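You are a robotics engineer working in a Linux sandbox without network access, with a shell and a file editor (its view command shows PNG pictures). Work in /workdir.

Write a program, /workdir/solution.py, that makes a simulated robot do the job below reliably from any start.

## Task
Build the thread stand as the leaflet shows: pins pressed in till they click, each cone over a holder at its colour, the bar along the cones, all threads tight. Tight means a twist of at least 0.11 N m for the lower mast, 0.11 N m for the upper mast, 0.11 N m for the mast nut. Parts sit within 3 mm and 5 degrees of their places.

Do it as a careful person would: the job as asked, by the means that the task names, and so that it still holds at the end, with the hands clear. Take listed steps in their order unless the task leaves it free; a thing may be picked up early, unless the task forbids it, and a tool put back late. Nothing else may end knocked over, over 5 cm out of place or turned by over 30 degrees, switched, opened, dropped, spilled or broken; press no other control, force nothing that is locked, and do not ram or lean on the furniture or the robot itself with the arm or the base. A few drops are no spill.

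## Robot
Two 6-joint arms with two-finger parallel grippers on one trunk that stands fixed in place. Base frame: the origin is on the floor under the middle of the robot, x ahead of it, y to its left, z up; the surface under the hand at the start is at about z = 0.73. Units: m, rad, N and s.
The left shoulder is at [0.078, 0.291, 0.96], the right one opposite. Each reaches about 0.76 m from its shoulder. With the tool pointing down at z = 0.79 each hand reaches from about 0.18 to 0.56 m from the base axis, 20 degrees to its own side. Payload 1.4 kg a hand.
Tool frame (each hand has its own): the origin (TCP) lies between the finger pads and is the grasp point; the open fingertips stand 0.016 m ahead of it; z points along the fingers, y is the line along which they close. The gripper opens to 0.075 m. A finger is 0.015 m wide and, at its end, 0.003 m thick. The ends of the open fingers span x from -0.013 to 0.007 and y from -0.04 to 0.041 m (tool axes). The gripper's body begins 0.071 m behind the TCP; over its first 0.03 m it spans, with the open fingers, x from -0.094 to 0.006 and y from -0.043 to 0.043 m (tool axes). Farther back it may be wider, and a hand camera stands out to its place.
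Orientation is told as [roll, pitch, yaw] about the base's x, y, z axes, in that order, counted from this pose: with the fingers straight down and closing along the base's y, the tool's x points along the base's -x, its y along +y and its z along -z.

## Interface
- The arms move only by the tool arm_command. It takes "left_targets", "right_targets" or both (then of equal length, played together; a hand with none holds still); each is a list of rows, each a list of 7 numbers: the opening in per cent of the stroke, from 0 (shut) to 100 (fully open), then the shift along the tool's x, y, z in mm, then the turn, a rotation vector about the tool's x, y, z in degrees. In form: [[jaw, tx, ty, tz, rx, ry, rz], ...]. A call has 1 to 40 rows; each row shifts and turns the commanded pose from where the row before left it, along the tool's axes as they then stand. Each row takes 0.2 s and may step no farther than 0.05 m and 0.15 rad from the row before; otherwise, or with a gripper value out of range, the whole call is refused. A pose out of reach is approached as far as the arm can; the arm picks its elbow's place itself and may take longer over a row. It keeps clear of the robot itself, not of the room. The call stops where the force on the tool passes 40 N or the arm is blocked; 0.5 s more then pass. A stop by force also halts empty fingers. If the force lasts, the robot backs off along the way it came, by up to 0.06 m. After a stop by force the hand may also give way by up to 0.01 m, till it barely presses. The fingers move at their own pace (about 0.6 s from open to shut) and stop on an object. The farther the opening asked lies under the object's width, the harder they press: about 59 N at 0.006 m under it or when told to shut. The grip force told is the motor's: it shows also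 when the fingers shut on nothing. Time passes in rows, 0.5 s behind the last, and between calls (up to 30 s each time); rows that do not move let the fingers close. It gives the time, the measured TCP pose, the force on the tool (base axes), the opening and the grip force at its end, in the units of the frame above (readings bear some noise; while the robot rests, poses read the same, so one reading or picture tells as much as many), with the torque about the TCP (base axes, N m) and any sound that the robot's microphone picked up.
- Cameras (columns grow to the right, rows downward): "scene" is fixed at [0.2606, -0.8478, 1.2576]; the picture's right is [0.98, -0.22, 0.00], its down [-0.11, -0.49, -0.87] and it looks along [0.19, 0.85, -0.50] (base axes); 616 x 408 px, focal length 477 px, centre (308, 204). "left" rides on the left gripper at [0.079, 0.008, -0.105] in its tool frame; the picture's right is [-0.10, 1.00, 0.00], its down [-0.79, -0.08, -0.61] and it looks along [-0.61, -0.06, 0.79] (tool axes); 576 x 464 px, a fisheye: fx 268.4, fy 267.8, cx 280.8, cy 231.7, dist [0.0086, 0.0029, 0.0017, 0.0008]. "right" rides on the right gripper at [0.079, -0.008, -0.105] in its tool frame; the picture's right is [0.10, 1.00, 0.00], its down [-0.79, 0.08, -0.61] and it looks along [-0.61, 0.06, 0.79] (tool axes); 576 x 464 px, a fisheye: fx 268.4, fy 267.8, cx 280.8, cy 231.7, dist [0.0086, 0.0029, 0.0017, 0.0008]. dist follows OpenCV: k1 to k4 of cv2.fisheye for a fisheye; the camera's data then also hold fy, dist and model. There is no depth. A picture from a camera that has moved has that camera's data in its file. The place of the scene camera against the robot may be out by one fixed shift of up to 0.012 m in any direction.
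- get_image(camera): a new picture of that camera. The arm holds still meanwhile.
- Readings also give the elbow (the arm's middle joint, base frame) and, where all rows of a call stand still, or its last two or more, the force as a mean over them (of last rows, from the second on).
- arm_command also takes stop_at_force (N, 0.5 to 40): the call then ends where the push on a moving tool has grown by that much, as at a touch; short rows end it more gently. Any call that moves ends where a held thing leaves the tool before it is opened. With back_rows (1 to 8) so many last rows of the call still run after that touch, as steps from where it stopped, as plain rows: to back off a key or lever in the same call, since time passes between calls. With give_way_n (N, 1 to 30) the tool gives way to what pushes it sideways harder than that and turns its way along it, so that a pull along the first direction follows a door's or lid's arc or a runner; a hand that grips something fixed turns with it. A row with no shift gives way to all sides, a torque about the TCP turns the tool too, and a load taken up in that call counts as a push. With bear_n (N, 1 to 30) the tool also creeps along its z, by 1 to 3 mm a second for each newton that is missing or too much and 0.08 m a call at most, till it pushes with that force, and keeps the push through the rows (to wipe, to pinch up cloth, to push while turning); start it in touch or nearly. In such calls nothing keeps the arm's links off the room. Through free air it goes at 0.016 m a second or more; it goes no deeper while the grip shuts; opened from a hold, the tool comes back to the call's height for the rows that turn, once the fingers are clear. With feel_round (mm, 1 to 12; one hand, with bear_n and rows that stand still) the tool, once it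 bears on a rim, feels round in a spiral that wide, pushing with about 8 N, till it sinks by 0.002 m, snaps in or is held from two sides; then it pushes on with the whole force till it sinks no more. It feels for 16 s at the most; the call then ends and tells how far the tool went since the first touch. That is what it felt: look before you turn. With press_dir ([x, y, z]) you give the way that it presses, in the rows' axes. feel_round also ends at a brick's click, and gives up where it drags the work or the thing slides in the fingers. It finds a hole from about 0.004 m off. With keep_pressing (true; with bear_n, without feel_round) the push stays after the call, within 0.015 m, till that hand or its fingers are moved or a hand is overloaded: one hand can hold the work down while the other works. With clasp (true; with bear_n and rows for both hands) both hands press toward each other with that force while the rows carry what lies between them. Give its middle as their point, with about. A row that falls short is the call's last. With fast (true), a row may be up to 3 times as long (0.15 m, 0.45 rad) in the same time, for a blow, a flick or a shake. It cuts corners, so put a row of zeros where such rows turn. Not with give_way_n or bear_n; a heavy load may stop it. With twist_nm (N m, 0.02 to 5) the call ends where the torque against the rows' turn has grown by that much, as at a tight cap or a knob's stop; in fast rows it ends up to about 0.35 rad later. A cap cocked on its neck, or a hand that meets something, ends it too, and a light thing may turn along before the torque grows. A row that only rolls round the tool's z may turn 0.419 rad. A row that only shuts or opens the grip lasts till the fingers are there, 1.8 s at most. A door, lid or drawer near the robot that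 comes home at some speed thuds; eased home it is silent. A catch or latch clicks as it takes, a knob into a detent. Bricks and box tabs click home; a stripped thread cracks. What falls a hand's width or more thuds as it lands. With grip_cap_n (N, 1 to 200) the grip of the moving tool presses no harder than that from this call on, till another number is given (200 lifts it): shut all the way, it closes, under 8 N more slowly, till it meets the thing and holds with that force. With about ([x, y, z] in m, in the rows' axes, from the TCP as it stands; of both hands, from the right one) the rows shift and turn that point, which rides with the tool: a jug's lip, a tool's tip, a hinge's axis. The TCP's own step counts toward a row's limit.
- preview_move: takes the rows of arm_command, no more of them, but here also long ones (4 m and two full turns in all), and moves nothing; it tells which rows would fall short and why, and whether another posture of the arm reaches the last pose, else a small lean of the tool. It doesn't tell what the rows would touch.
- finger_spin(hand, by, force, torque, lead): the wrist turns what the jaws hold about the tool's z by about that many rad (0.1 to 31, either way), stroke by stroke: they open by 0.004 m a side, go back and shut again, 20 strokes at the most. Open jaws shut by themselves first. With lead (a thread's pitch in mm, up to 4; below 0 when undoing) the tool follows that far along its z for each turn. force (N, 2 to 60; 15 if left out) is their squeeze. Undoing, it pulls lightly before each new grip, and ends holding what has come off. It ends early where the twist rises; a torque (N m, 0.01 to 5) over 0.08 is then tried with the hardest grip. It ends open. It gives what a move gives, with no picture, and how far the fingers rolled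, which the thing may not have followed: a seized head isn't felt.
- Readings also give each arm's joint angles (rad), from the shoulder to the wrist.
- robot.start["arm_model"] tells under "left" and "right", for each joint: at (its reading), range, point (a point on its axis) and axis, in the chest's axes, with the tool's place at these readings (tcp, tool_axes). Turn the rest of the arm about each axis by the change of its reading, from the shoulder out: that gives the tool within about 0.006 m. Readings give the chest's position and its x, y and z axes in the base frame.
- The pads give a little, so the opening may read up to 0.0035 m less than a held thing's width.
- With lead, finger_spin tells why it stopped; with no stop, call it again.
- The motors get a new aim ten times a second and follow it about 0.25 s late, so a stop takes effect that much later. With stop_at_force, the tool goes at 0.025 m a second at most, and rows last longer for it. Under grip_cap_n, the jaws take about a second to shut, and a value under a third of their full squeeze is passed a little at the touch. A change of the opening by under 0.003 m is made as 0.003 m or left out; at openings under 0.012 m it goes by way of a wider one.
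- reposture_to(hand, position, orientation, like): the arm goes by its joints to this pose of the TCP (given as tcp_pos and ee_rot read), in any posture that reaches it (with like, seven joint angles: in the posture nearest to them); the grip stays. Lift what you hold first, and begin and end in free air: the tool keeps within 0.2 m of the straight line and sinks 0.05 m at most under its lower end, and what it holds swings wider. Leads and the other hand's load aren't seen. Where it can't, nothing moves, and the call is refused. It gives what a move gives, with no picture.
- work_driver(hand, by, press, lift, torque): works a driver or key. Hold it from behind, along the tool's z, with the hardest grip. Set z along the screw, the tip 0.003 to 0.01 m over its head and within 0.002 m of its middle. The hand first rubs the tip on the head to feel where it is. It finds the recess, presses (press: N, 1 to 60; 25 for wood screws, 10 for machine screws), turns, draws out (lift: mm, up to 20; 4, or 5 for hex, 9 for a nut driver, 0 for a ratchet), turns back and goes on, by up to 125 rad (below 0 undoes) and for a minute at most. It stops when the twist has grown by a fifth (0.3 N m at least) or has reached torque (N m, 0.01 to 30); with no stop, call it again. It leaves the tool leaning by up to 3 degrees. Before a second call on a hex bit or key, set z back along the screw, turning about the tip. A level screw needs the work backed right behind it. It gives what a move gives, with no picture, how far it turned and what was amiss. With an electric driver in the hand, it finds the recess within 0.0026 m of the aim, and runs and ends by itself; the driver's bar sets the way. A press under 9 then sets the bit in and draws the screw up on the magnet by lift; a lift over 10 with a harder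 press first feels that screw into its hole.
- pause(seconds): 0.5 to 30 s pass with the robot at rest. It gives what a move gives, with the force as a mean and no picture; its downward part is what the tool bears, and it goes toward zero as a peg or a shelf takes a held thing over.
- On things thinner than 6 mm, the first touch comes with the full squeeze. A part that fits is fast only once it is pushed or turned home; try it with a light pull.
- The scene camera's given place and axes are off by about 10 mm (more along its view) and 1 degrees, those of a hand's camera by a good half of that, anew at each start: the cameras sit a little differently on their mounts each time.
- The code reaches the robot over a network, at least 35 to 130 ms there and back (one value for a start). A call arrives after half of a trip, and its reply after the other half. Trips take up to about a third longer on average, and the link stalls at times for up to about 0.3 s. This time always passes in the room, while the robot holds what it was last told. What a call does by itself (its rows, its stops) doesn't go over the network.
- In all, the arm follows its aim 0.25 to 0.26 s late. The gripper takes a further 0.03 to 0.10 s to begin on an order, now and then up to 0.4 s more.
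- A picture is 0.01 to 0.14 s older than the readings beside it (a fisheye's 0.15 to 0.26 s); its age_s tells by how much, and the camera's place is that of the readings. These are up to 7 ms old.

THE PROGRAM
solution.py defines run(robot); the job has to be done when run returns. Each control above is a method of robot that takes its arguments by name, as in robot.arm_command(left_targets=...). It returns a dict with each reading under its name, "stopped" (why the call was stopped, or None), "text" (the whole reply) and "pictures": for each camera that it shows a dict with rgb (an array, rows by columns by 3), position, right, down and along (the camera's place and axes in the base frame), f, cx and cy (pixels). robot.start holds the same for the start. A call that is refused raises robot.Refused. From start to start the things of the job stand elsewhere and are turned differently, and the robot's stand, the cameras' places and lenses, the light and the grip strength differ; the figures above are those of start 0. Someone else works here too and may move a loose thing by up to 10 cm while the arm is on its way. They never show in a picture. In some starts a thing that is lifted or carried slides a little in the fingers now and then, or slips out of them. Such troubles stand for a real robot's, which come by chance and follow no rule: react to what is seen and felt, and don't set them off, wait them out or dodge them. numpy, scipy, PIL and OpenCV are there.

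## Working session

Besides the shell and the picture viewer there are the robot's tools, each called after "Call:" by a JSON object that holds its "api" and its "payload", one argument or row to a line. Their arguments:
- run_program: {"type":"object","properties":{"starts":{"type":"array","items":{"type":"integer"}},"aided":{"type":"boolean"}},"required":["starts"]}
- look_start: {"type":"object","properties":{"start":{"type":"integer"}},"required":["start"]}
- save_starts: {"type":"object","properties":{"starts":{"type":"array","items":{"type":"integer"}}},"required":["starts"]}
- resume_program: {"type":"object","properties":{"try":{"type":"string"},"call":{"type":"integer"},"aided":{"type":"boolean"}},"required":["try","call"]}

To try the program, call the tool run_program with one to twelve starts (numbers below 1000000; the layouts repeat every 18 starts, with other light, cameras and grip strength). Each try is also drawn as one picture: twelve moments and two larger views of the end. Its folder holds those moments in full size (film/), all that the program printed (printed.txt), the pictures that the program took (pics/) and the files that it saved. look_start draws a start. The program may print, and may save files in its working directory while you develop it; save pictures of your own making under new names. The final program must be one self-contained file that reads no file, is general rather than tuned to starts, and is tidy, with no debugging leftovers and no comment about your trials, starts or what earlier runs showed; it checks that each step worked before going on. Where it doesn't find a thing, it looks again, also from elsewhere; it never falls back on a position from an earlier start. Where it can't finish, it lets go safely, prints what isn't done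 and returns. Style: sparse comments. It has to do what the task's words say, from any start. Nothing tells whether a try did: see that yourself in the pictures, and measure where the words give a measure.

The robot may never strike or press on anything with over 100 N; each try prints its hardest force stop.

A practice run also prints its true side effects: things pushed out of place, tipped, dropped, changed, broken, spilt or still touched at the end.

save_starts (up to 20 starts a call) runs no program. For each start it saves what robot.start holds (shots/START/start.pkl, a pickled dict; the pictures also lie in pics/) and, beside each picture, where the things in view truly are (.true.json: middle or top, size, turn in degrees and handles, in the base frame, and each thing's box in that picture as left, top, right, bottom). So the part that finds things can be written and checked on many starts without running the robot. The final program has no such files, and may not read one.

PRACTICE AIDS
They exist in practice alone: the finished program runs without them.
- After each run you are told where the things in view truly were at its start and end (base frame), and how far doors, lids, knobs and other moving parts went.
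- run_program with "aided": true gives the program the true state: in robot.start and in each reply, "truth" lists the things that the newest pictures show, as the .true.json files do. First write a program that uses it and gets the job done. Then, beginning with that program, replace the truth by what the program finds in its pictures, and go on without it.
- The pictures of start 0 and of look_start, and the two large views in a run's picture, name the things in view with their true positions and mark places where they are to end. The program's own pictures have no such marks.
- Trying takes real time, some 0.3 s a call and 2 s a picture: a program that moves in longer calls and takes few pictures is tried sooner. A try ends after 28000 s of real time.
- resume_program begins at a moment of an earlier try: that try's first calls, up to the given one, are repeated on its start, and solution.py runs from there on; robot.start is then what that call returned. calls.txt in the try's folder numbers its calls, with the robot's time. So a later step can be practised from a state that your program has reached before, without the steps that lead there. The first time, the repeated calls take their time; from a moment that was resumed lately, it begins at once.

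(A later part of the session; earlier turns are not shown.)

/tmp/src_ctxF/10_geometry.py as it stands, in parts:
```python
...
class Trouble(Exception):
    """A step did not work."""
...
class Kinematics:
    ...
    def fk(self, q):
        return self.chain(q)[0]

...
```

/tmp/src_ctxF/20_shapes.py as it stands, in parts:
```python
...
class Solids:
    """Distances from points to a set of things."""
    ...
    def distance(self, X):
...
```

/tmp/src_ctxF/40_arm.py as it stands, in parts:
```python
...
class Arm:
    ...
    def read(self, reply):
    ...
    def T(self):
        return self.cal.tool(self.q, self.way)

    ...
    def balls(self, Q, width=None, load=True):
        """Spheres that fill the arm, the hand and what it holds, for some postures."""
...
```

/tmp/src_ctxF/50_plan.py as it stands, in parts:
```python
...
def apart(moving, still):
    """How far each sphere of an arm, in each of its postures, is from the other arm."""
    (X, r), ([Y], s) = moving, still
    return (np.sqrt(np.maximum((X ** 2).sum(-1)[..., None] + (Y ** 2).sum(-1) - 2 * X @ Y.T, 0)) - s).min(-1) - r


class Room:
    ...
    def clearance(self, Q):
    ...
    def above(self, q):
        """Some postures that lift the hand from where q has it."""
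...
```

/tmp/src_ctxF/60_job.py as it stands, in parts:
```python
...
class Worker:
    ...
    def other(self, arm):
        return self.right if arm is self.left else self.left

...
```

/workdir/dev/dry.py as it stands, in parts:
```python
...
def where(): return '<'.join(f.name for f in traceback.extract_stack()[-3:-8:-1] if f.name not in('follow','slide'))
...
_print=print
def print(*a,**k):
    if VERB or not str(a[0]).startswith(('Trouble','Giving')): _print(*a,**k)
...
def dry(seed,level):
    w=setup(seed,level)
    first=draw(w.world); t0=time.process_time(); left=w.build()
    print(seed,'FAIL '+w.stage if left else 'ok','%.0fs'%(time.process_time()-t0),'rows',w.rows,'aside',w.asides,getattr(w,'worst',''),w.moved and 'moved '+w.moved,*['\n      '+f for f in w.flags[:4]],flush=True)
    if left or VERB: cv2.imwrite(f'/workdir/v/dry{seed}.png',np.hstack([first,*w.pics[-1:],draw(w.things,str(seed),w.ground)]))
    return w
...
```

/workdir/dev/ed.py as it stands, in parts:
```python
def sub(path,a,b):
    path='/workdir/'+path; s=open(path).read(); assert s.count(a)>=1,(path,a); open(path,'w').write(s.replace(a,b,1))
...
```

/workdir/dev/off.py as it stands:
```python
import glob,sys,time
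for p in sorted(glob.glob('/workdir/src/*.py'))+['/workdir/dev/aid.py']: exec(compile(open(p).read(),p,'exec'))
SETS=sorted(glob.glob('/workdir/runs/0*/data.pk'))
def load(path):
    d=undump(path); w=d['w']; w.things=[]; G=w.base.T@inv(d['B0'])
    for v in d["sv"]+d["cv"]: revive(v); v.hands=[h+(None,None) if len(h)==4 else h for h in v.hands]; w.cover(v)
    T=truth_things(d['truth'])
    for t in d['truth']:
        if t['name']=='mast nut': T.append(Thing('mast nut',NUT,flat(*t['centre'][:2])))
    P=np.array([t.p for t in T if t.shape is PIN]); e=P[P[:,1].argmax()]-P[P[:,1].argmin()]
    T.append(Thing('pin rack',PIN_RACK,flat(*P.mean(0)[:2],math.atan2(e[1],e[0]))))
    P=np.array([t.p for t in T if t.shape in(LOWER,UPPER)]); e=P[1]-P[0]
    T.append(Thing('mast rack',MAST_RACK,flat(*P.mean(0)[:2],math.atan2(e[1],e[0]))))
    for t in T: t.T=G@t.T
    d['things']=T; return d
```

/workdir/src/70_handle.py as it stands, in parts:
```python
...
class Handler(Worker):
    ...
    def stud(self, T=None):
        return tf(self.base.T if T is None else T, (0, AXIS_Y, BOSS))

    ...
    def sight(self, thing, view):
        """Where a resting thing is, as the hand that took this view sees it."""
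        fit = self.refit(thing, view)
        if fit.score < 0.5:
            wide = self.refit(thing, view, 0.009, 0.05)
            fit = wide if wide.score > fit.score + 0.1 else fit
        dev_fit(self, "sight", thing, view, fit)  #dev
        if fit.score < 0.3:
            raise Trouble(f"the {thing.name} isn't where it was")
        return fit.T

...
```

View /tmp/a.png

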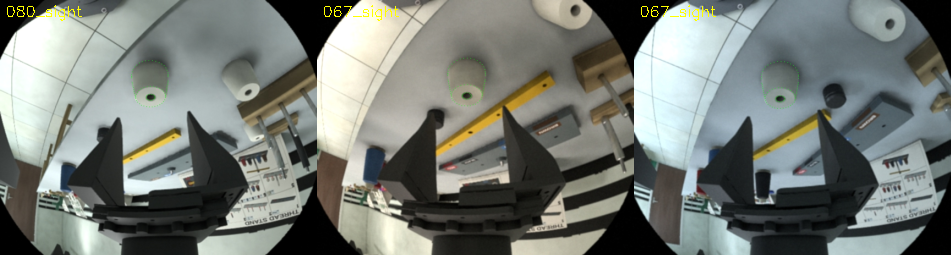

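```bash
cd /workdir && sed -n 1,198p src/30_vision.py
```

```text
# ---------------------------------------------------------------- seeing

class View:
    """A hand camera's picture; T is where the camera is held to be."""

    def __init__(self, picture):
        self.rgb = picture["rgb"]
        self.f, self.c = np.array([picture["f"], picture["fy"]]), np.array([picture["cx"], picture["cy"]])
        self.k = picture["dist"]
        axes = np.array([picture["right"], picture["down"], picture["along"]]).T
        self.T = pose(Rot.from_matrix(axes).as_matrix(), picture["position"])
        rows, cols = np.indices(self.rgb.shape[:2])
        self.inside = np.hypot(cols - self.c[0], rows - self.c[1]) < 280
        self.inside[:3] = self.inside[-3:] = self.inside[:, :3] = self.inside[:, -3:] = False
        self.gain, self.covers = 170 / max(np.percentile(self.rgb[self.inside], 90), 30), []

    @property
    @lru_cache(6)
    def img(self):
        return cv2.GaussianBlur(self.rgb.astype(np.float32) * np.float32(self.gain), (0, 0), 0.6)

    def pixels(self, X):
        r = np.hypot(X[..., 0], X[..., 1]) + 1e-12
        t = np.arctan2(r, X[..., 2])
        bent = t * (1 + np.polyval(np.r_[self.k[::-1], 0], np.minimum(t * t, 2.0)))
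        return X[..., :2] * (bent / r)[..., None] * self.f + self.c

    def project(self, X):
        return self.pixels(tf(inv(self.T), X))

    def rays(self, uv):
        m = (np.asarray(uv, float) - self.c) / self.f
        bent = t = norm(m, axis=-1, keepdims=True) + 1e-12
        for _ in range(4):
            t = bent / (1 + np.polyval(np.r_[self.k[::-1], 0], t * t))
        return np.concatenate([m / bent * np.sin(t), np.cos(t)], -1) @ self.T[:3, :3].T

    @staticmethod
    def sample(image, uv, how=cv2.INTER_LINEAR):
        grid = uv.astype(np.float32).reshape(-1, uv.shape[-2], 2)
        return cv2.remap(image, grid, None, how).reshape(uv.shape[:-1] + image.shape[2:])

    def cover(self, owner, T, slices):
        """Notes what a thing hides of the picture."""
        for X in slices:
            X = tf(inv(self.T) @ T, X)
            uv = self.pixels(X)
            if X[:, 2].min() > -0.02 and np.ptp(uv, axis=0).max() < 500:
                hull = cv2.convexHull(np.round(uv).astype(np.int32))
                self.covers.append((norm(X.mean(0)) if owner != "hand" else norm(X, axis=1).min(), owner, hull))
        self.covers.sort(key=lambda c: -c[0])

    def depth(self, but=()):
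        out = np.full(self.inside.shape, 9.0, np.float32)
        for distance, owner, hull in self.covers:
            if owner not in but:
                cv2.fillConvexPoly(out, hull, distance)
        return np.where(self.inside, cv2.erode(out, np.ones((5, 5), np.uint8)), 0).astype(np.float32)

    @lru_cache(18)
    def tints(self):
        """Each pixel's colour against that of the bare table."""
        L = np.log(self.img + 4)
        F = np.dstack([L.mean(-1), L[..., 0] - L[..., 2], L[..., 1] - (L[..., 0] + L[..., 2]) / 2])
        uv = np.moveaxis(np.indices(F.shape[:2], np.float32)[::-1], 0, -1)
        place = (uv - np.float32(self.c)) / 280
        basis = np.dstack([np.ones_like(L[..., 0]), place, (place ** 2).sum(-1)])
        rays = self.rays(uv[::4, ::4])
        X = self.T[:3, 3] + rays * (self.T[2, 3] - TABLE) / np.maximum(-rays[..., 2:], 1e-3)
        bare = (np.abs(X[..., 0] - 0.5) < 0.17) & (np.abs(X[..., 1]) < 0.46) & (self.depth()[::4, ::4] > 1)
        A, S = basis[::4, ::4][bare], F[::4, ::4][bare]
        model = np.zeros((4, 3))
        model[0] = np.median(S if len(S) > 50 else F[self.inside], 0)
        for width in (3, 2, 1.5, 1) if len(S) > 50 else ():
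            w = A / (1 + np.square((S - A @ model) / (0.1, 0.03, 0.02) / width).sum(1, keepdims=True)) ** 2
            model = np.linalg.solve(w.T @ A + np.diag([0, 2, 2, 2]), w.T @ S)
        return F - basis @ np.float32(model)

    @lru_cache(8)
    def slope(self, blur):
        soft = cv2.GaussianBlur(self.img, (0, 0), blur)
        return [cv2.Sobel(soft, cv2.CV_32F, *d, ksize=1) * (0.6 + 0.7 * blur) for d in ((1, 0), (0, 1))]


class Sight:
    """A shape's edges as one view should show them; the shape lies at offset in the frame T."""

    def __init__(self, view, depth, shape, T, offset=np.eye(4)):
        self.view = view
        C = inv(view.T) @ T
        E = shape.edges(inv(C @ offset)[:3, 3])
        E = np.c_[tf(offset, E[:, :3]), E[:, 3:6] @ offset[:3, :3].T, E[:, 6:]]
        X = tf(C, E[:, :3])
        uv = view.pixels(X)
        free = view.sample(depth, uv, cv2.INTER_NEAREST) > norm(X, axis=1)
        self.share = free.mean()
        self.E, X, self.uv = E[free], X[free], uv[free]
        tangent = view.pixels(X + 1e-4 * self.E[:, 3:6] @ C[:3, :3].T) - self.uv
        self.tangent = tangent / (norm(tangent, axis=1, keepdims=True) + 1e-12)
        self.normal = self.tangent[:, ::-1] * (1, -1)
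        D = np.stack([(view.pixels(X + 1e-5 * C[:3, k]) - self.uv) / 1e-5 for k in range(3)], -1)
        self.flow = np.concatenate([D, np.cross(self.E[:, None, :3], D)], -1)
        self.J = np.einsum("nk,nkj->nj", self.normal, self.flow)
        self.upright = np.abs(self.E[:, 5]) > 0.5
        self.signed = self.E[:, 6:].any(1)
        self.step = (self.E[:, 6:] / (norm(self.E[:, 6:], axis=1, keepdims=True) + 1e-9)).astype(np.float32)

    def strength(self, G):
        return np.where(self.signed, np.maximum((G * self.step).sum(-1), 0), norm(G, axis=-1))

    def scores(self, moves, blur):
        """How well the picture bears out each small move of the shape."""
        uv = self.uv + (moves @ self.flow.reshape(-1, 6).T).reshape(len(moves), -1, 2)
        gx, gy = (self.view.sample(g, uv) for g in self.view.slope(blur))
        n = self.normal.astype(np.float32)
        across = self.strength(gx * n[:, :1] + gy * n[:, 1:])
        along = norm(gx * n[:, 1:] - gy * n[:, :1], axis=-1)
        s = np.maximum(across - 0.7 * along, 0)
        return (s / (s + 12)).sum(1)

    def offsets(self, reach):
        """The way to the likeliest edge along each normal, in pixels, and its weight."""
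        s = np.arange(-reach - 1, reach + 1.01, 0.5)
        P = sum(self.view.sample(self.view.img, self.uv + s[:, None, None] * self.normal + k * self.tangent)
                for k in (-1, 0, 1)) / 3
        S, s = self.strength(P[2:] - P[:-2]), s[1:-1]
        peaks = np.where((S[1:-1] >= S[:-2]) & (S[1:-1] > S[2:]), S[1:-1], 0)
        k = (np.minimum(peaks, 30) * np.exp(-0.5 * (s[1:-1, None] / (0.6 * reach)) ** 2)).argmax(0) + 1
        i = np.arange(len(k))
        a, b, c = S[k - 1, i], S[k, i], S[k + 1, i]
        return s[k] + 0.25 * np.clip((a - c) / (a - 2 * b + c - 1e-9), -1, 1), np.clip((peaks[k - 1, i] - 3) / 9, 0, 1)


class Fit:
    """The pose of joined things that best explains some views, from a guess T (covariance in its own axes)."""

    def __init__(self, views, things, T, cov, search=True):
        self.pieces = [(v, v.depth([t, *t.under]), t.shape, inv(things[0].T) @ t.T) for v in views for t in things]
        self.guess, self.prior = T, np.linalg.inv(cov)
        self.merit, self.T, self.info, self.score, self.count, self.share = -np.inf, T, np.zeros((6, 6)), 0.0, 0, 0.0
        starts = self.search(cov) if search else [T]
        results = [self.refine(start) for start in starts]
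        if results:
            self.merit, self.T, self.info, self.score, self.count, self.share = max(results, key=lambda r: r[0])

    def sights(self, T):
        sights = [Sight(view, depth, shape, T, offset) for view, depth, shape, offset in self.pieces]
        return [s for s in sights if len(s.E) > 5]

    def search(self, cov):
        rng = np.random.default_rng(0)
        sights = self.sights(self.guess)
        if not sights:
            return []
        root = np.linalg.cholesky(cov)
        flow = np.vstack([s.J for s in sights]) @ root
        size, axes = np.linalg.eigh(flow.T @ flow / len(flow))
        size = np.sqrt(np.maximum(size, 1e-9))
        draws = rng.normal(size=(int(np.clip(150 * np.prod(np.maximum(size / 1.5, 1)), 200, 2500)), 6)) * 1.2
        grain = float(np.clip(np.prod(np.maximum(4 * size, 1.5)) ** (1 / 6) / 2, 1, 3))
        for blur in (round(grain), 1, 1):
            value = sum(s.scores(draws @ axes.T @ root.T, blur) for s in sights) - 0.5 * (draws ** 2).sum(1)
            best = []
            for k in np.argsort(-value)[:200]:
                if all(norm((draws[k] - other) * size) > 2.0 for other in best):
                    best.append(draws[k])
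                if len(best) == 5:
                    break
            jitter = rng.normal(size=(60, 6)) * np.minimum(0.8 * blur / size, 0.5) * (np.arange(60) > 0)[:, None]
            draws = np.vstack([b + jitter for b in best])
        return [self.guess @ twist(root @ axes @ b) for b in best[:3]]

    def refine(self, T):
        """Least squares on the edges; a seventh unknown is how much blur swells the upright outlines."""
        info, score, count, share, merit = np.zeros((7, 7)), 0.0, 0, 0.0, -np.inf
        prior = block_diag(self.prior, 0.4 ** -2)
        for reach in (4, 3, 2, 2):
            sights = self.sights(T)
            if not sights:
                break
            J = np.vstack([np.c_[s.J, s.upright] for s in sights])
            offset, weight = np.hstack([s.offsets(reach) for s in sights])
            off, move, sigma = np.r_[untwist(inv(self.guess) @ T), 0], np.zeros(7), 0.25 * reach
            for _ in range(4):
                w = weight / (1 + ((offset - J @ move) / sigma) ** 2) ** 2 / (2 * sigma) ** 2
                info = J.T @ (w[:, None] * J)
                move = np.linalg.solve(info + prior, J.T @ (w * offset) - prior @ off)
            T = T @ twist(move[:6])
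            hits = (weight * np.exp(-0.5 * ((offset - J @ move) / 0.7) ** 2)).sum()
            score, count, share = hits / len(J), len(J), max(s.share for s in sights)
            merit = hits - 0.3 * count - 0.5 * (off + move) @ prior @ (off + move)
        return merit, T, info[:6, :6], score, count, share

    @property
    def cov(self):
        return np.linalg.inv(self.info + self.prior)
```

```bash
cd /workdir && python3 - <<'E'
import sys; sys.path.insert(0,'dev')
from ed import *
sub('src/70_handle.py','''        if fit.score < 0.3:
            raise Trouble(f"the {thing.name} isn't where it was")''','''        if fit.score < (0.2 if self.attempt else 0.3):
            raise Trouble(f"the {thing.name} isn't where it was")''')
E
cat src/35_finding.py; sleep 420; cat /tmp/d1.txt /tmp/d2.txt | cut -c1-200
```

```text
# ---------------------------------------------------------------- finding things
# A paint is a tint against the bare table (lightness, red over blue, green over both, as logarithms) and its scatter.

PAINTS = {"table": ((0, 0, 0), (0.1, 0.02, 0.012)), "plate": ((-0.47, -0.07, 0.02), (0.12, 0.025, 0.015)),
          "cream": ((0.15, 0.09, 0.005), (0.2, 0.022, 0.015)), "wood": ((-0.5, 0.46, 0.07), (0.25, 0.06, 0.02)),
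          "yellow": ((-0.3, 1.25, 0.42), (0.3, 0.3, 0.12)), "steel": ((-0.32, 0.02, 0.005), (0.1, 0.03, 0.015)),
          "dark": ((-1.2, 0.015, 0), (0.28, 0.04, 0.025)), "black": ((-1.85, -0.02, 0), (0.3, 0.07, 0.04)),
          "brown": ((-1.5, 0.6, -0.01), (0.3, 0.1, 0.04)), "blue": ((-1.0, -0.62, 0.01), (0.35, 0.1, 0.04)),
          "red": ((-1.5, 1.04, -0.57), (0.35, 0.15, 0.08))}
CELL = 0.004
CELLS = np.moveaxis(np.mgrid[0.12:0.82:CELL, -0.68:0.68:CELL], 0, -1)


def likeness(tints, paint):
    mean, scatter = np.float32(PAINTS[paint])
    return 1 / (1 + (np.square((tints - mean) / scatter).sum(-1) / 8) ** 2)


def evidence(views, X, paint, against="table", but=()):
    """For points: 1 where all views show this paint there, -1 where they show the other. Also how many views told."""
    total, count = np.zeros(X.shape[:-1]), np.zeros(X.shape[:-1])
    for view in views:
        uv = view.project(X)
        free = view.sample(view.depth(but), uv, cv2.INTER_NEAREST) > norm(X - view.T[:3, 3], axis=-1)
        tints = view.sample(view.tints(), uv)
        total += free * (likeness(tints, paint) - (likeness(tints, against) if against else 0))
        count += free
    return total / (count + 0.5), count


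def cells_at(z):
    return np.dstack([CELLS, np.full(CELLS.shape[:2], TABLE + z)])


def bare_table(views):
    """How surely each cell was seen to be bare table."""
    bare = [evidence([view], cells_at(0), "table", None)[0] for view in views]
    return np.float32(np.minimum(np.sum(bare, 0), 1))


def sweep(views, bare, paint, outline, z, yaws=(0.0,), allowed=True):
    """Places on the table where a flat cut through a thing, at the height z, would explain the colours seen."""
    seen = evidence(views, cells_at(z), paint)[0].astype(np.float32)
    filled, half = np.maximum(seen, 0) ** 2, int(norm(outline, axis=1).max() / CELL) + 10
    near = np.moveaxis(np.mgrid[-half:half + 1, -half:half + 1], 0, -1) * CELL
    sides = np.roll(outline, -1, 0) - outline
    normals = sides[:, ::-1] * (1, -1) / norm(sides, axis=1, keepdims=True)

    def outside(P):
        return (P @ normals.T - (outline * normals).sum(1)).max(-1)

    def mean(image, mask):
        return cv2.filter2D(image, -1, np.float32(mask / mask.sum()), borderType=cv2.BORDER_CONSTANT)

    scores = []
    for yaw in yaws:
        gap = outside(near @ rotv([0, 0, yaw])[:2, :2])
        score = mean(seen, gap < max(-0.002, gap.min() + 0.0025)) - 1.5 * mean(filled, (gap > 0.005) & (gap < 0.016))
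        scores.append(score * np.minimum(2.5 * mean(bare, (gap > 0.008) & (gap < 0.035)), 1))
    best, turn = np.where(allowed, np.max(scores, 0), -1), np.argmax(scores, 0)
    while best.max() > 0.15:
        cell = np.unravel_index(best.argmax(), best.shape)
        p, yaw = CELLS[cell], yaws[turn[cell]]
        for _ in range(2):
            own = outside((CELLS - p) @ rotv([0, 0, yaw])[:2, :2]) < 0.006
            weight = filled[own] + 1e-9
            p = np.average(CELLS[own], 0, weight)
            (xx, xy), (_, yy) = np.cov(CELLS[own].T, aweights=weight)
            yaw += wrap(math.atan2(2 * xy, xx - yy) / 2 - yaw, math.pi) * (len(yaws) > 1)
        yield float(best[cell]), flat(*p, yaw)
        best[outside((CELLS - CELLS[cell]) @ rotv([0, 0, yaw])[:2, :2]) < 0.02] = -1


def standing(views, bare, shape, paint, allowed=True, foot=0.0):
    if isinstance(shape, Lathe):
        z, yaws = 0.45 * shape.height, (0.0,)
        outline = ring((0, 0, 0), shape.radius_at(z), 12)
    else:
        z, yaws = shape.height - 0.004 * (paint != "plate"), np.arange(45) * 4 * DEG
        outline = corners(-shape.x, shape.x, -shape.y, shape.y, 0)
    for score, T in sweep(views, bare, paint, outline[:, :2], foot + z, yaws, allowed):
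        yield score, raised(T, foot)


def confirm(views, thing, slack):
    """Fits a thing's edges in the views that show most of it. Gives the mean score, the pose and the merit."""
    sizes = [(len(s.E) * s.share / norm(v.T[:3, 3] - thing.p), k) for k, v in enumerate(views)
             for s in [Sight(v, v.depth([thing, *thing.under]), thing.shape, thing.T)] if s.share > 0.4]
    best = [views[k] for _, k in sorted(sizes, reverse=True)[:3 + thing.fallen]]
    if not best:
        return 0.0, thing.T, -np.inf
    turn = slack / max(norm(thing.shape.balls[:, :3] @ thing.T[:2, :3].T, axis=1).max(), 0.05)
    T = Fit(best, [thing], thing.T, thing.doubt(slack, 0.0005, 0.002, turn)).T
    cov = level_spread(T, 0.001, 0.0005, 0.002, 0.005)
    fits = [Fit([v], [thing], T, cov + camera_doubt(v, T, 0.001, 0.002), False) for v in best]
    return float(np.mean([fit.score for fit in fits])), T, float(np.mean([fit.merit for fit in fits]))


def relief(things):
    """The height of what stands on each cell."""
    top = np.zeros(CELLS.shape[:2], np.float32)
    for X in sorted((tf(t.T, X) for t in things for X in t.shape.slices), key=lambda X: X[:, 2].max()):
        outline = np.int32(np.round((X[:, 1::-1] - CELLS[0, 0, ::-1]) / CELL))
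        cv2.fillConvexPoly(top, cv2.convexHull(outline), X[:, 2].max() - TABLE)
    return top


def lookup(grid, X):
    index = np.int32(np.round((X - np.r_[CELLS[0, 0], TABLE + CELL / 2][:X.shape[-1]]) / CELL))
    return grid[tuple(np.clip(index[..., k], 0, n - 1) for k, n in enumerate(grid.shape))]


def signs(view, paint):
    """How much each pixel speaks for a paint; steel mirrors its surroundings and shows mostly by its contrast."""
    tints = view.tints()
    shown = likeness(tints, paint) - np.maximum(likeness(tints, "table"), likeness(tints, "plate"))
    if paint == "steel":
        contrast = cv2.GaussianBlur(np.hypot(*np.gradient(tints[..., 0])), (0, 0), 1.2) ** 2
        shown = np.maximum(shown / 2, 2 * contrast / (contrast + 0.04 ** 2) - 1)
        shown = (shown + cv2.morphologyEx(shown, cv2.MORPH_CLOSE, cv2.getStructuringElement(cv2.MORPH_ELLIPSE, (11, 11)))) / 2
    return shown


def volume(views, paint, base):
    """The evidence for a paint in each cell of the space over the table."""
    X = np.float32(np.stack([cells_at(z) for z in np.arange(CELL / 2, 0.15, CELL)], 2))
    total, count = np.zeros((2, *X.shape[:3]), np.float32)
    for view in views:
        depths = view.depth(), view.depth([base])
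        shown = np.minimum(signs(view, paint), np.where(depths[1] < 9, 0.2 if paint == "steel" else 1, 1)).astype(np.float32)
        for k in range(X.shape[2]):
            uv, distance = view.project(X[:, :, k]), norm(X[:, :, k] - view.T[:3, 3], axis=-1)
            weight = (view.sample(depths[k * CELL > PLATE], uv, cv2.INTER_NEAREST) > distance) * (0.3 / distance) ** 2
            total[:, :, k] += weight * view.sample(shown, uv)
            count[:, :, k] += weight
    return total / (count + 0.5)


def resting(seen, top, known, shape):
    """The likeliest poses of a part that has come to rest anyhow: on the table, on other things or across them."""
    every = 1 + int(shape.radius > 0.02)
    known = cv2.GaussianBlur(known, (0, 0), 0.025 / CELL)
    likely = seen.max(-1) * np.minimum(2.5 * known, 1)
    cells = CELLS[::every, ::every].reshape(-1, 2)[np.argsort(-likely[::every, ::every], axis=None)[:2500 // every ** 2]]
    for pitches in shape.pitches:
        R = np.array([rotv([0, pitch, 0]) for pitch in pitches])
        skin, found = (shape.skin - shape.middle) @ R.transpose(0, 2, 1), []
        for yaw in np.arange(0, 360, 4 if len(pitches) > 1 else 90) * DEG:
            turn = rotv([0, 0, yaw])
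            heights = (lookup(top, cells[:, None, None] + skin[..., :1] * turn[:2, 0]) - skin[..., 2]).max(-1)
            middle, A = np.c_[cells, TABLE + heights.min(1)], turn @ R[heights.argmin(1)]
            inner, outer = (lookup(seen, middle[:, None] + (X - shape.middle) @ A.transpose(0, 2, 1))
                            for X in (shape.inner, shape.outer))
            score = (inner.mean(1) - np.maximum(outer, 0).mean(1)) * np.minimum(2.5 * lookup(known, cells), 1)
            found += [(score[k], pose(A[k], middle[k] - A[k] @ shape.middle)) for k in np.argsort(-score)[:40]]
        kept = []
        for score, T in sorted(found, key=lambda f: -f[0]):
            if score < 0.12 or len(kept) == (10 if len(pitches) > 1 else 4):
                break
            if not any(norm(tf(T - other, shape.middle)) < 0.015 + 0.25 * shape.size
                       and np.trace(T[:3, :3].T @ other[:3, :3]) > (2 if len(pitches) > 1 else -2) for other in kept):
                kept.append(T)
                yield score, T


def label_order(sightings):
    """The colours of the base's labels, from views of it and its pose in each."""
    cost = np.zeros((4, 4))
    for view, T in sightings:
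        depth = view.depth()
        for k, x in enumerate(STATIONS):
            X = tf(T, np.mgrid[x - 0.022:x + 0.0221:0.002, -0.048:-0.0359:0.002, PLATE:1].reshape(3, -1).T)
            uv = view.project(X)
            if np.all(view.sample(depth, uv, cv2.INTER_NEAREST) > norm(X - view.T[:3, 3], axis=1) - 0.04):
                tints = view.sample(view.tints(), uv)
                hue = tints[tints[:, 0] < np.median(tints[:, 0])].mean(0)[1:]
                cost[k] += [norm((hue - 0.7 * np.array(PAINTS[c][0][1:])) * (1, 2)) for c in COLOURS]
    return tuple(COLOURS[c] for c in min(itertools.permutations(range(4)), key=lambda order: cost[range(4), order].sum()))
18 ok 29s rows 4938 aside ['site 0.53 0.44 bar legs 1', 'nut'] (1.23, 'd cone') moved brown thread cone
19 ok 21s rows 4855 aside ['site 0.53 0.44 bar legs 1', 'cone'] (1.38, 'd cone') moved blue thread cone
20 ok 24s rows 4817 aside ['site 0.52 0.43 bar legs 1', 'holder'] (1.33, 'holder') moved cone holder
21 ok 25s rows 4932 aside ['site 0.49 0.48 bar legs 1', 'holder', 'nut'] (1.34, 'de bar') moved cone holder
22 ok 22s rows 4724 aside ['site 0.60 0.53 bar legs 1', 'holder', 'cone'] (0.96, 'holder') moved cone holder
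23 FAIL s7 82s rows 3357 aside ['site 0.54 0.51 bar legs 2', 'cone', 'cone', 'holder', 'holder', 'nut', 'site 0.54 0.51 bar legs 2', 'holder', 'holder', 'holder', 'holder', 'holder', 'holder'] (1.58, 
      s7: there is no free spot for the cone holder @set_aside<bring<mount<persist
24 ok 23s rows 4854 aside ['site 0.49 0.47 bar legs 1', 'holder', 'holder'] (1.14, 'd cone') moved brown thread cone
25 ok 29s rows 4793 aside ['site 0.46 0.50 bar legs 1', 'cone'] (0.73, 'holder') moved pin block
26 ok 22s rows 5048 aside ['site 0.53 0.44 bar legs 1', 'holder', 'nut', 'bar'] (1.42, 'holder') moved thread guide bar
27 ok 20s rows 4749 aside ['site 0.49 0.50 bar legs 1', 'holder'] (1.34, 'de bar') moved pin block
28 ok 20s rows 5003 aside ['site 0.60 0.40 bar legs 1', 'cone', 'cone', 'holder'] (1.11, 'de bar') moved pin block
29 ok 26s rows 5067 aside ['site 0.54 0.46 bar legs 1', 'cone', 'holder', 'holder', 'nut'] (1.27, 'd cone') moved cone holder
30 FAIL s15 28s rows 3713 aside ['site 0.47 0.49 legs 0'] (1.03, 'd cone') moved mast nut 
      s15: the mast nut is out of reach @set_aside<bring<mount<persist
31 ok 20s rows 4870 aside ['site 0.56 0.42 bar legs 1', 'holder', 'holder'] (1.05, 'holder') moved peg board
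32 ok 23s rows 4981 aside ['site 0.54 0.45 bar legs 1', 'cone', 'holder', 'nut'] (1.27, 'd cone') moved pin block
Traceback (most recent call last):
  File "/workdir/dev/dry.py", line 158, in <module>
    for seed in range(int(sys.argv[1]),int(sys.argv[2])): dry(seed,float(sys.argv[3]) if len(sys.argv)>3 else 0)
                                                          ~~~^^^^^^^^^^^^^^^^^^^^^^^^^^^^^^^^^^^^^^^^^^^^^^^^^^^
  File "/workdir/dev/dry.py", line 153, in dry
    first=draw(w.world); t0=time.process_time(); left=w.build()
                                                      ~~~~~~~^^
  File "/workdir/src/80_build.py", line 364, in build
    self.persist(self.draw_in)
    ~~~~~~~~~~~~^^^^^^^^^^^^^^
  File "/workdir/src/80_build.py", line 337, in persist
    return action(*arguments)
  File "/workdir/src/75_haul.py", line 130, in draw_in
    self.set_aside(thing, thing.p, ground)
    ~~~~~~~~~~~~~~^^^^^^^^^^^^^^^^^^^^^^^^
  File "/workdir/src/70_handle.py", line 326, in set_aside
    dev_note(self, "aside", thing.name, merit, judged, spot is not None and (spot[:3, 3], yaw_of(spot), there.arm.name))  #dev
                                               ^^^^^^
UnboundLocalError: cannot access local variable 'judged' where it is not associated with a value
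36 ok 29s rows 4913 aside ['site 0.52 0.43 bar legs 1', 'nut'] (1.39, 'de bar') moved red thread cone
37 ok 21s rows 4861 aside ['site 0.53 0.44 bar legs 1', 'cone'] (1.4, 'd cone') moved peg board
38 ok 24s rows 4850 aside ['site 0.53 0.42 bar legs 1', 'holder'] (1.42, 'd cone') moved cone holder
39 ok 26s rows 4972 aside ['site 0.48 0.48 bar legs 1', 'holder', 'nut'] (1.37, 'de bar') moved pin block 
      s7: the left hand has no free way @go<rest<visit<grasp
40 ok 23s rows 5119 aside ['site 0.58 0.39 bar legs 2', 'cone', 'cone', 'holder', 'holder', 'nut'] (1.43, 'de bar') moved cone holder
The hands are not at rest: the left hand has no free way.
41 FAIL s7 24s rows 2855 aside ['site 0.53 0.49 bar legs 1', 'cone', 'holder', 'holder', 'nut'] (0.9, 'holder')  
      s7: the left hand has no free way @go<visit<grasp<grasp 
      s7: the left hand has no free way @go<survey<take_stock<persist
42 ok 25s rows 4929 aside ['site 0.53 0.46 bar legs 1', 'holder', 'holder'] (1.16, 'holder') moved cone holder
43 ok 32s rows 4765 aside ['site 0.49 0.50 legs 1', 'cone', 'cone'] (0.9, 'holder') moved blue thread cone
44 ok 22s rows 5070 aside ['site 0.50 0.46 bar legs 1', 'cone', 'holder', 'holder', 'nut'] (1.33, 'holder') moved pin block
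45 ok 24s rows 4824 aside ['site 0.48 0.49 bar legs 1', 'cone'] (1.44, 'de bar') moved thread guide bar 
      s7: the left hand has no free way @go<rest<visit<grasp
46 ok 23s rows 5088 aside ['site 0.56 0.42 bar legs 1', 'cone', 'cone', 'holder', 'nut'] (1.31, 'st nut') moved peg board
47 FAIL s14 27s rows 4718 aside ['site 0.53 0.43 bar legs 1', 'cone', 'holder', 'holder', 'nut', 'bar', 'bar', 'bar', 'bar', 'bar', 'bar'] (1.22, 'de bar') moved peg board 
      s14: the thread guide bar has to be taken anew @offer<offer<bring<mount
48 ok 18s rows 4550 aside ['site 0.47 0.48 legs 0'] (1.08, 'd cone') moved peg board
49 ok 19s rows 5049 aside ['site 0.55 0.43 bar legs 1', 'holder', 'holder', 'holder'] (1.36, 'st nut') moved cone holder
50 ok 23s rows 5037 aside ['site 0.54 0.45 bar legs 1', 'cone', 'holder', 'nut'] (0.93, 'holder') moved pin block
Traceback (most recent call last):
  File "/workdir/dev/dry.py", line 158, in <module>
    for seed in range(int(sys.argv[1]),int(sys.argv[2])): dry(seed,float(sys.argv[3]) if len(sys.argv)>3 else 0)
                                                          ~~~^^^^^^^^^^^^^^^^^^^^^^^^^^^^^^^^^^^^^^^^^^^^^^^^^^^
  File "/workdir/dev/dry.py", line 153, in dry
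    first=draw(w.world); t0=time.process_time(); left=w.build()
                                                      ~~~~~~~^^
  File "/workdir/src/80_build.py", line 364, in build
    self.persist(self.draw_in)
    ~~~~~~~~~~~~^^^^^^^^^^^^^^
  File "/workdir/src/80_build.py", line 337, in persist
    return action(*arguments)
  File "/workdir/src/75_haul.py", line 130, in draw_in
    self.set_aside(thing, thing.p, ground)
    ~~~~~~~~~~~~~~^^^^^^^^^^^^^^^^^^^^^^^^
  File "/workdir/src/70_handle.py", line 326, in set_aside
    dev_note(self, "aside", thing.name, merit, judged, spot is not None and (spot[:3, 3], yaw_of(spot), there.arm.name))  #dev
                                               ^^^^^^
UnboundLocalError: cannot access local variable 'judged' where it is not associated with a value
```

```bash
cd /workdir && sed -i 's/merit, judged, spot is not None/merit, spot is not None/' src/70_handle.py && (python3 dev/dry.py 33 34 1 > /tmp/a1.txt 2>&1 & python3 dev/dry.py 51 52 1 > /tmp/a2.txt 2>&1; wait; cat /tmp/a1.txt /tmp/a2.txt | cut -c1-250); python3 - <<'E'
import cv2,numpy as np,os
ims=[cv2.imread(f'/workdir/v/dry{k}.png') for k in (23,30,33,41,47,51) if os.path.exists(f'/workdir/v/dry{k}.png')]
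cv2.imwrite('/tmp/a.png',np.vstack([i[:,:1040] for i in ims])[:, :])
print(len(ims))
E
```

```text
33 ok 39s rows 4945 aside ['site 0.48 0.50 bar legs 1', 'cone', 'site 0.46 0.52 bar legs 1', 'holder'] (1.19, 'holder') moved brown thread cone 
      bearings: there is no free spot for the blue thread cone @set_aside<draw_in<persist 
      s7: the left hand has no free way @go<rest<visit<grasp
51 FAIL s14 183s rows 4618 aside ['site 0.48 0.50 bar legs 1', 'cone', 'site 0.47 0.53 bar legs 1', 'holder', 'site 0.47 0.53 bar legs 1', 'holder', 'site 0.47 0.53 bar legs 1', 'holder', 'site 0.47 0.53 bar legs 1', 'holder', 'site 0.47 0.53 bar leg
      bearings: there is no free spot for the blue thread cone @set_aside<draw_in<persist 
      bearings: there is no free spot for the cone holder @set_aside<draw_in<persist 
      drawn: there is no free spot for the thread guide bar @set_aside<look_ahead<persist 
      s14: there is no free spot for the thread guide bar @set_aside<bring<mount<persist
5
```

```bash
cd /workdir && python3 - <<'E'
import cv2,numpy as np,os
ims=[cv2.resize(cv2.imread(f'/workdir/v/dry{k}.png'),None,fx=.75,fy=.75,interpolation=cv2.INTER_AREA) for k in (23,30,41,47,51)]
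ims.append(ims[0]*0)
cv2.imwrite('/tmp/a.png',np.vstack([np.hstack(ims[i:i+2]) for i in (0,2,4)]))
E
```

```text
(no output)
```

View /tmp/a.png

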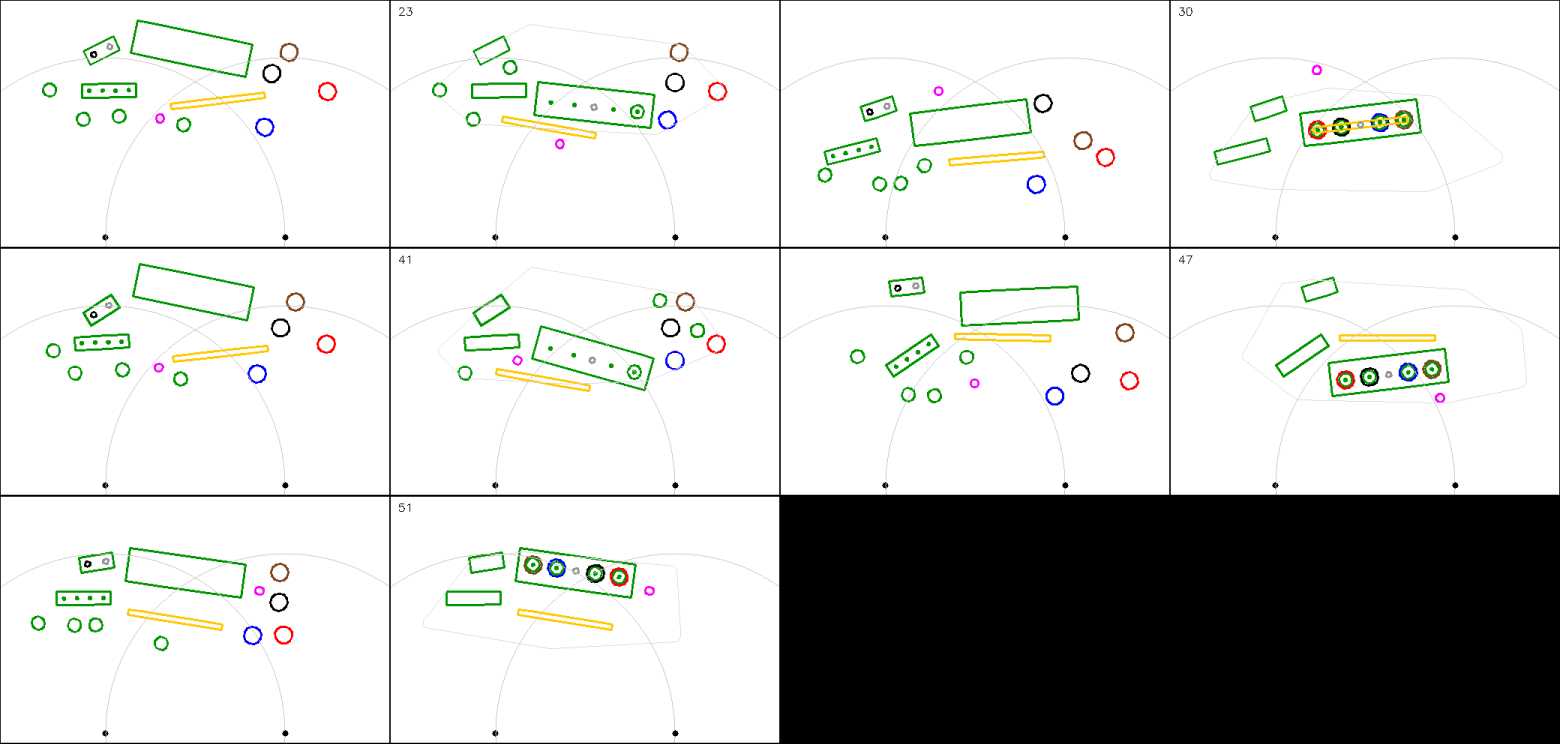

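```bash
cd /workdir && cat > dev/t47.py <<'E'
import sys; a=sys.argv[1:]; sys.argv=['x']
__name__='d'; exec(open('/workdir/dev/dry.py').read())
class Stop(Exception): pass
_go=Worker.go
def go(s,arm,q):
    try: return _go(s,arm,q)
    except Trouble:
        room=s.room(arm)
        def det(q):
            X,r=arm.balls(q); X=X[0]; d=room.solids.distance(X)-r; k=d.argmin()
            near=min(room.things,key=lambda t:Solids([t]).distance(X[k:k+1])[0])
            return 'clear %.3f solid %.3f ball %d %s left %.3f other %.3f tcp %s q %s'%(room.clearance(q)[0],d[k],k,near.name,(s.bounds.left-X[:,1]-r).min(),apart(arm.balls(q),room.other).min()-.035,arm.kin.fk(q)[:3,3],q)
        _print(s.stage,arm.name,where()); _print(' from',det(arm.q)); _print(' to',q is not None and det(q)); _print(s.bounds,s.other(arm).T[:3,3]); raise Stop
Worker.go=go
try: dry(int(a[0]),float(a[1]))
except Stop: pass
E
(python3 dev/t47.py 41 1 > /tmp/a1.txt 2>&1; python3 dev/t47.py 45 1 >> /tmp/a1.txt 2>&1) & (python3 dev/t47.py 39 1 > /tmp/a2.txt 2>&1;  V=1 python3 dev/dry.py 47 48 1 2>&1 | tail -22 >> /tmp/a2.txt); wait; cat /tmp/a1.txt /tmp/a2.txt | cut -c1-250
```

```text
s7 left visit<grasp<grasp<pick<pick
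 from clear 0.020 solid 0.020 ball 12 cone holder left 0.285 other 0.101 tcp [ 0.44 -0.17  0.83] q [ 0.9   1.01  0.99  0.5   1.59 -0.01]
 to clear 0.023 solid 0.023 ball 12 cone holder left 0.113 other 0.488 tcp [0.44 0.4  0.82] q [-0.26  0.28  2.55 -0.61  1.58 -0.01]
Bounds(left=np.float64(0.5703099803007977), right=-0.6, far=np.float64(0.8369184424980641)) [ 0.33 -0.35  1.03]
s7 left rest<visit<grasp<grasp<pick
 from clear 0.020 solid 0.020 ball 12 cone holder left 0.292 other 0.110 tcp [ 0.43 -0.14  0.83] q [0.88 1.01 0.96 0.64 1.6  0.03]
 to clear 0.106 solid 0.108 ball 0 slab left 0.165 other 0.463 tcp [0.35 0.35 1.15] q [-0.18 -0.21  1.4   1.23  1.57  0.01]
Bounds(left=np.float64(0.5768645009895291), right=-0.6, far=np.float64(0.6607956358873065)) [ 0.33 -0.35  1.03]
s7 left rest<visit<grasp<grasp<pick
 from clear 0.021 solid 0.021 ball 13 cone holder left 0.267 other 0.127 tcp [ 0.48 -0.14  0.84] q [ 0.83  1.01  1.    0.45  1.61 -0.02]
 to clear 0.104 solid 0.108 ball 0 slab left 0.143 other 0.465 tcp [0.35 0.36 1.16] q [-0.16 -0.22  1.39  1.21  1.61 -0.03]
Bounds(left=np.float64(0.5536716681561447), right=-0.6, far=np.float64(0.7021514975994184)) [ 0.33 -0.35  1.03]
   plan 1.67 ('right', 'brown thread cone', 0.5, -0.3748627458836195)
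   plan 1.27 ('right', 'thread guide bar', 0.62, 1.5707963267948966)
   aside thread guide bar 1.22 (array([ 0.55, -0.07,  0.73]), 1.5707963267948966, 'right')
Trouble: the thread guide bar has to be taken anew.
   plan 1.22 ('right', 'thread guide bar', 0.62, 1.5707963267948966)
   aside thread guide bar 1.22 (array([ 0.55, -0.07,  0.73]), 1.5707963267948966, 'right')
Trouble: the thread guide bar has to be taken anew.
   plan 1.22 ('right', 'thread guide bar', 0.62, 1.5707963267948966)
   aside thread guide bar 1.22 (array([ 0.55, -0.07,  0.73]), 1.5707963267948966, 'right')
Trouble: the thread guide bar has to be taken anew.
   plan 1.22 ('right', 'thread guide bar', 0.62, 1.5707963267948966)
   aside thread guide bar 1.22 (array([ 0.55, -0.07,  0.73]), 1.5707963267948966, 'right')
Trouble: the thread guide bar has to be taken anew.
   plan 1.22 ('right', 'thread guide bar', 0.62, 1.5707963267948966)
   aside thread guide bar 1.22 (array([ 0.55, -0.07,  0.73]), 1.5707963267948966, 'right')
Trouble: the thread guide bar has to be taken anew.
   plan 1.22 ('right', 'thread guide bar', 0.62, 1.5707963267948966)
   aside thread guide bar 1.22 (array([ 0.55, -0.07,  0.73]), 1.5707963267948966, 'right')
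Trouble: the thread guide bar has to be taken anew.
Giving up: trying again didn't help.
47 FAIL s14 27s rows 4718 aside ['site 0.53 0.43 bar legs 1', 'cone', 'holder', 'holder', 'nut', 'bar', 'bar', 'bar', 'bar', 'bar', 'bar'] (1.22, 'de bar') moved peg board 
      s14: the thread guide bar has to be taken anew @offer<offer<bring<mount
```

```bash
cd /workdir && grep -n "class Kinematics" -A75 src/10_geometry.py | sed -n 28,80p; cat >> dev/t47.py <<'E'
E
python3 - <<'E'
s=open('/workdir/dev/t47.py').read()
s=s.replace("_print(s.bounds,s.other(arm).T[:3,3]); raise Stop","""_print(s.bounds,s.other(arm).T[:3,3],s.stud())
        for n in room.above(arm.q):
            Q=np.linspace(arm.q,n,8); _print(arm.kin.fk(n)[:3,3],room.clearance(Q)*1e3, det(Q[room.clearance(Q).argmin()])[:50])
        raise Stop""")
open('/workdir/dev/t47.py','w').write(s)
E
python3 dev/t47.py 41 1 | cut -c1-200
```

```text
145-            links[..., j, :, :] = links[..., j - 1, :, :] @ links[..., j, :, :]
146-        R = links[..., :3, :3]
147-        points = (R @ self.point[..., None])[..., 0] + links[..., :3, 3]
148-        return links[..., 5, :, :] @ self.tool, points, (R @ self.axis[..., None])[..., 0]
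149-
150-    def fk(self, q):
151-        return self.chain(q)[0]
152-
153-    def ik(self, T, margin=0.0):
154-        w = tf(T, self.wrist)
155-        az = math.atan2(w[1] - self.foot[1], w[0] - self.foot[0])
156-        R = rotv([0, 0, -az]) @ T[:3, :3]
157-        pitch = math.atan2(-R[0, 2], -R[2, 2])
158-        R = rotv([0, -pitch, 0]) @ R
159-        side, roll = math.atan2(R[1, 2], -R[2, 2]), math.atan2(R[0, 1], -R[0, 0])
160-        span = np.array([math.hypot(*(w - self.foot)[:2]) + self.drop * math.sin(pitch),
161-                         w[2] + self.drop * math.cos(pitch)]) - self.shoulder
162-        a, b, c = math.hypot(*self.upper), math.hypot(*self.fore), math.hypot(*span)
163-        if not 0.1 < c < (a + b) * math.cos(2 * margin):
164-            return None
165-        lean = math.atan2(*span)
166-        up = lean - math.acos((a * a + c * c - b * b) / (2 * a * c)) - math.atan2(*self.upper)
167-        fore = lean + math.acos((b * b + c * c - a * a) / (2 * b * c)) - math.atan2(*self.fore)
168-        q = self.ref + self.sign * [az, up, fore - up, pitch - fore, side, roll]
169-        return q if np.all((q > self.limit[:, 0] + margin) & (q < self.limit[:, 1] - margin)) else None
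170-
171-
s7 left visit<grasp<grasp<pick<pick
 from clear 0.020 solid 0.020 ball 12 cone holder left 0.285 other 0.101 tcp [ 0.44 -0.17  0.83] q [ 0.9   1.01  0.99  0.5   1.59 -0.01]
 to clear 0.023 solid 0.023 ball 12 cone holder left 0.113 other 0.488 tcp [0.44 0.4  0.82] q [-0.26  0.28  2.55 -0.61  1.58 -0.01]
Bounds(left=np.float64(0.5703099803007977), right=-0.6, far=np.float64(0.8369184424980641)) [ 0.33 -0.35  1.03] [ 0.48 -0.02  0.76]
[ 0.44 -0.17  0.86] [20.26 23.84 27.6  29.27 29.75 30.77 32.28 34.24] clear 0.020 solid 0.020 ball 12 cone holder left 0
[ 0.44 -0.17  0.9 ] [20.23 28.84 30.58 34.48 40.11 47.11 54.98 63.42] clear 0.020 solid 0.020 ball 12 cone holder left 0
[ 0.44 -0.17  0.96] [20.32 30.43 38.98 52.54 67.01 66.03 65.65 58.87] clear 0.020 solid 0.020 ball 12 cone holder left 0
[ 0.42 -0.14  1.03] [20.48 34.22 54.19 63.69 65.27 58.16 58.28 63.19] clear 0.020 solid 0.020 ball 12 cone holder left 0
[ 0.4  -0.12  0.86] [20.73 25.04 29.92 30.96 29.89 28.31 28.26 30.97] clear 0.020 solid 0.020 ball 12 cone holder left 0
[ 0.39 -0.1   0.93] [20.85 29.45 37.45 47.09 51.16 49.87 50.89 53.03] clear 0.020 solid 0.020 ball 12 cone holder left 0
[ 0.36 -0.07  1.03] [21.05 36.11 55.93 51.96 55.05 60.92 72.83 81.23] clear 0.020 solid 0.020 ball 12 cone holder left 0
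```

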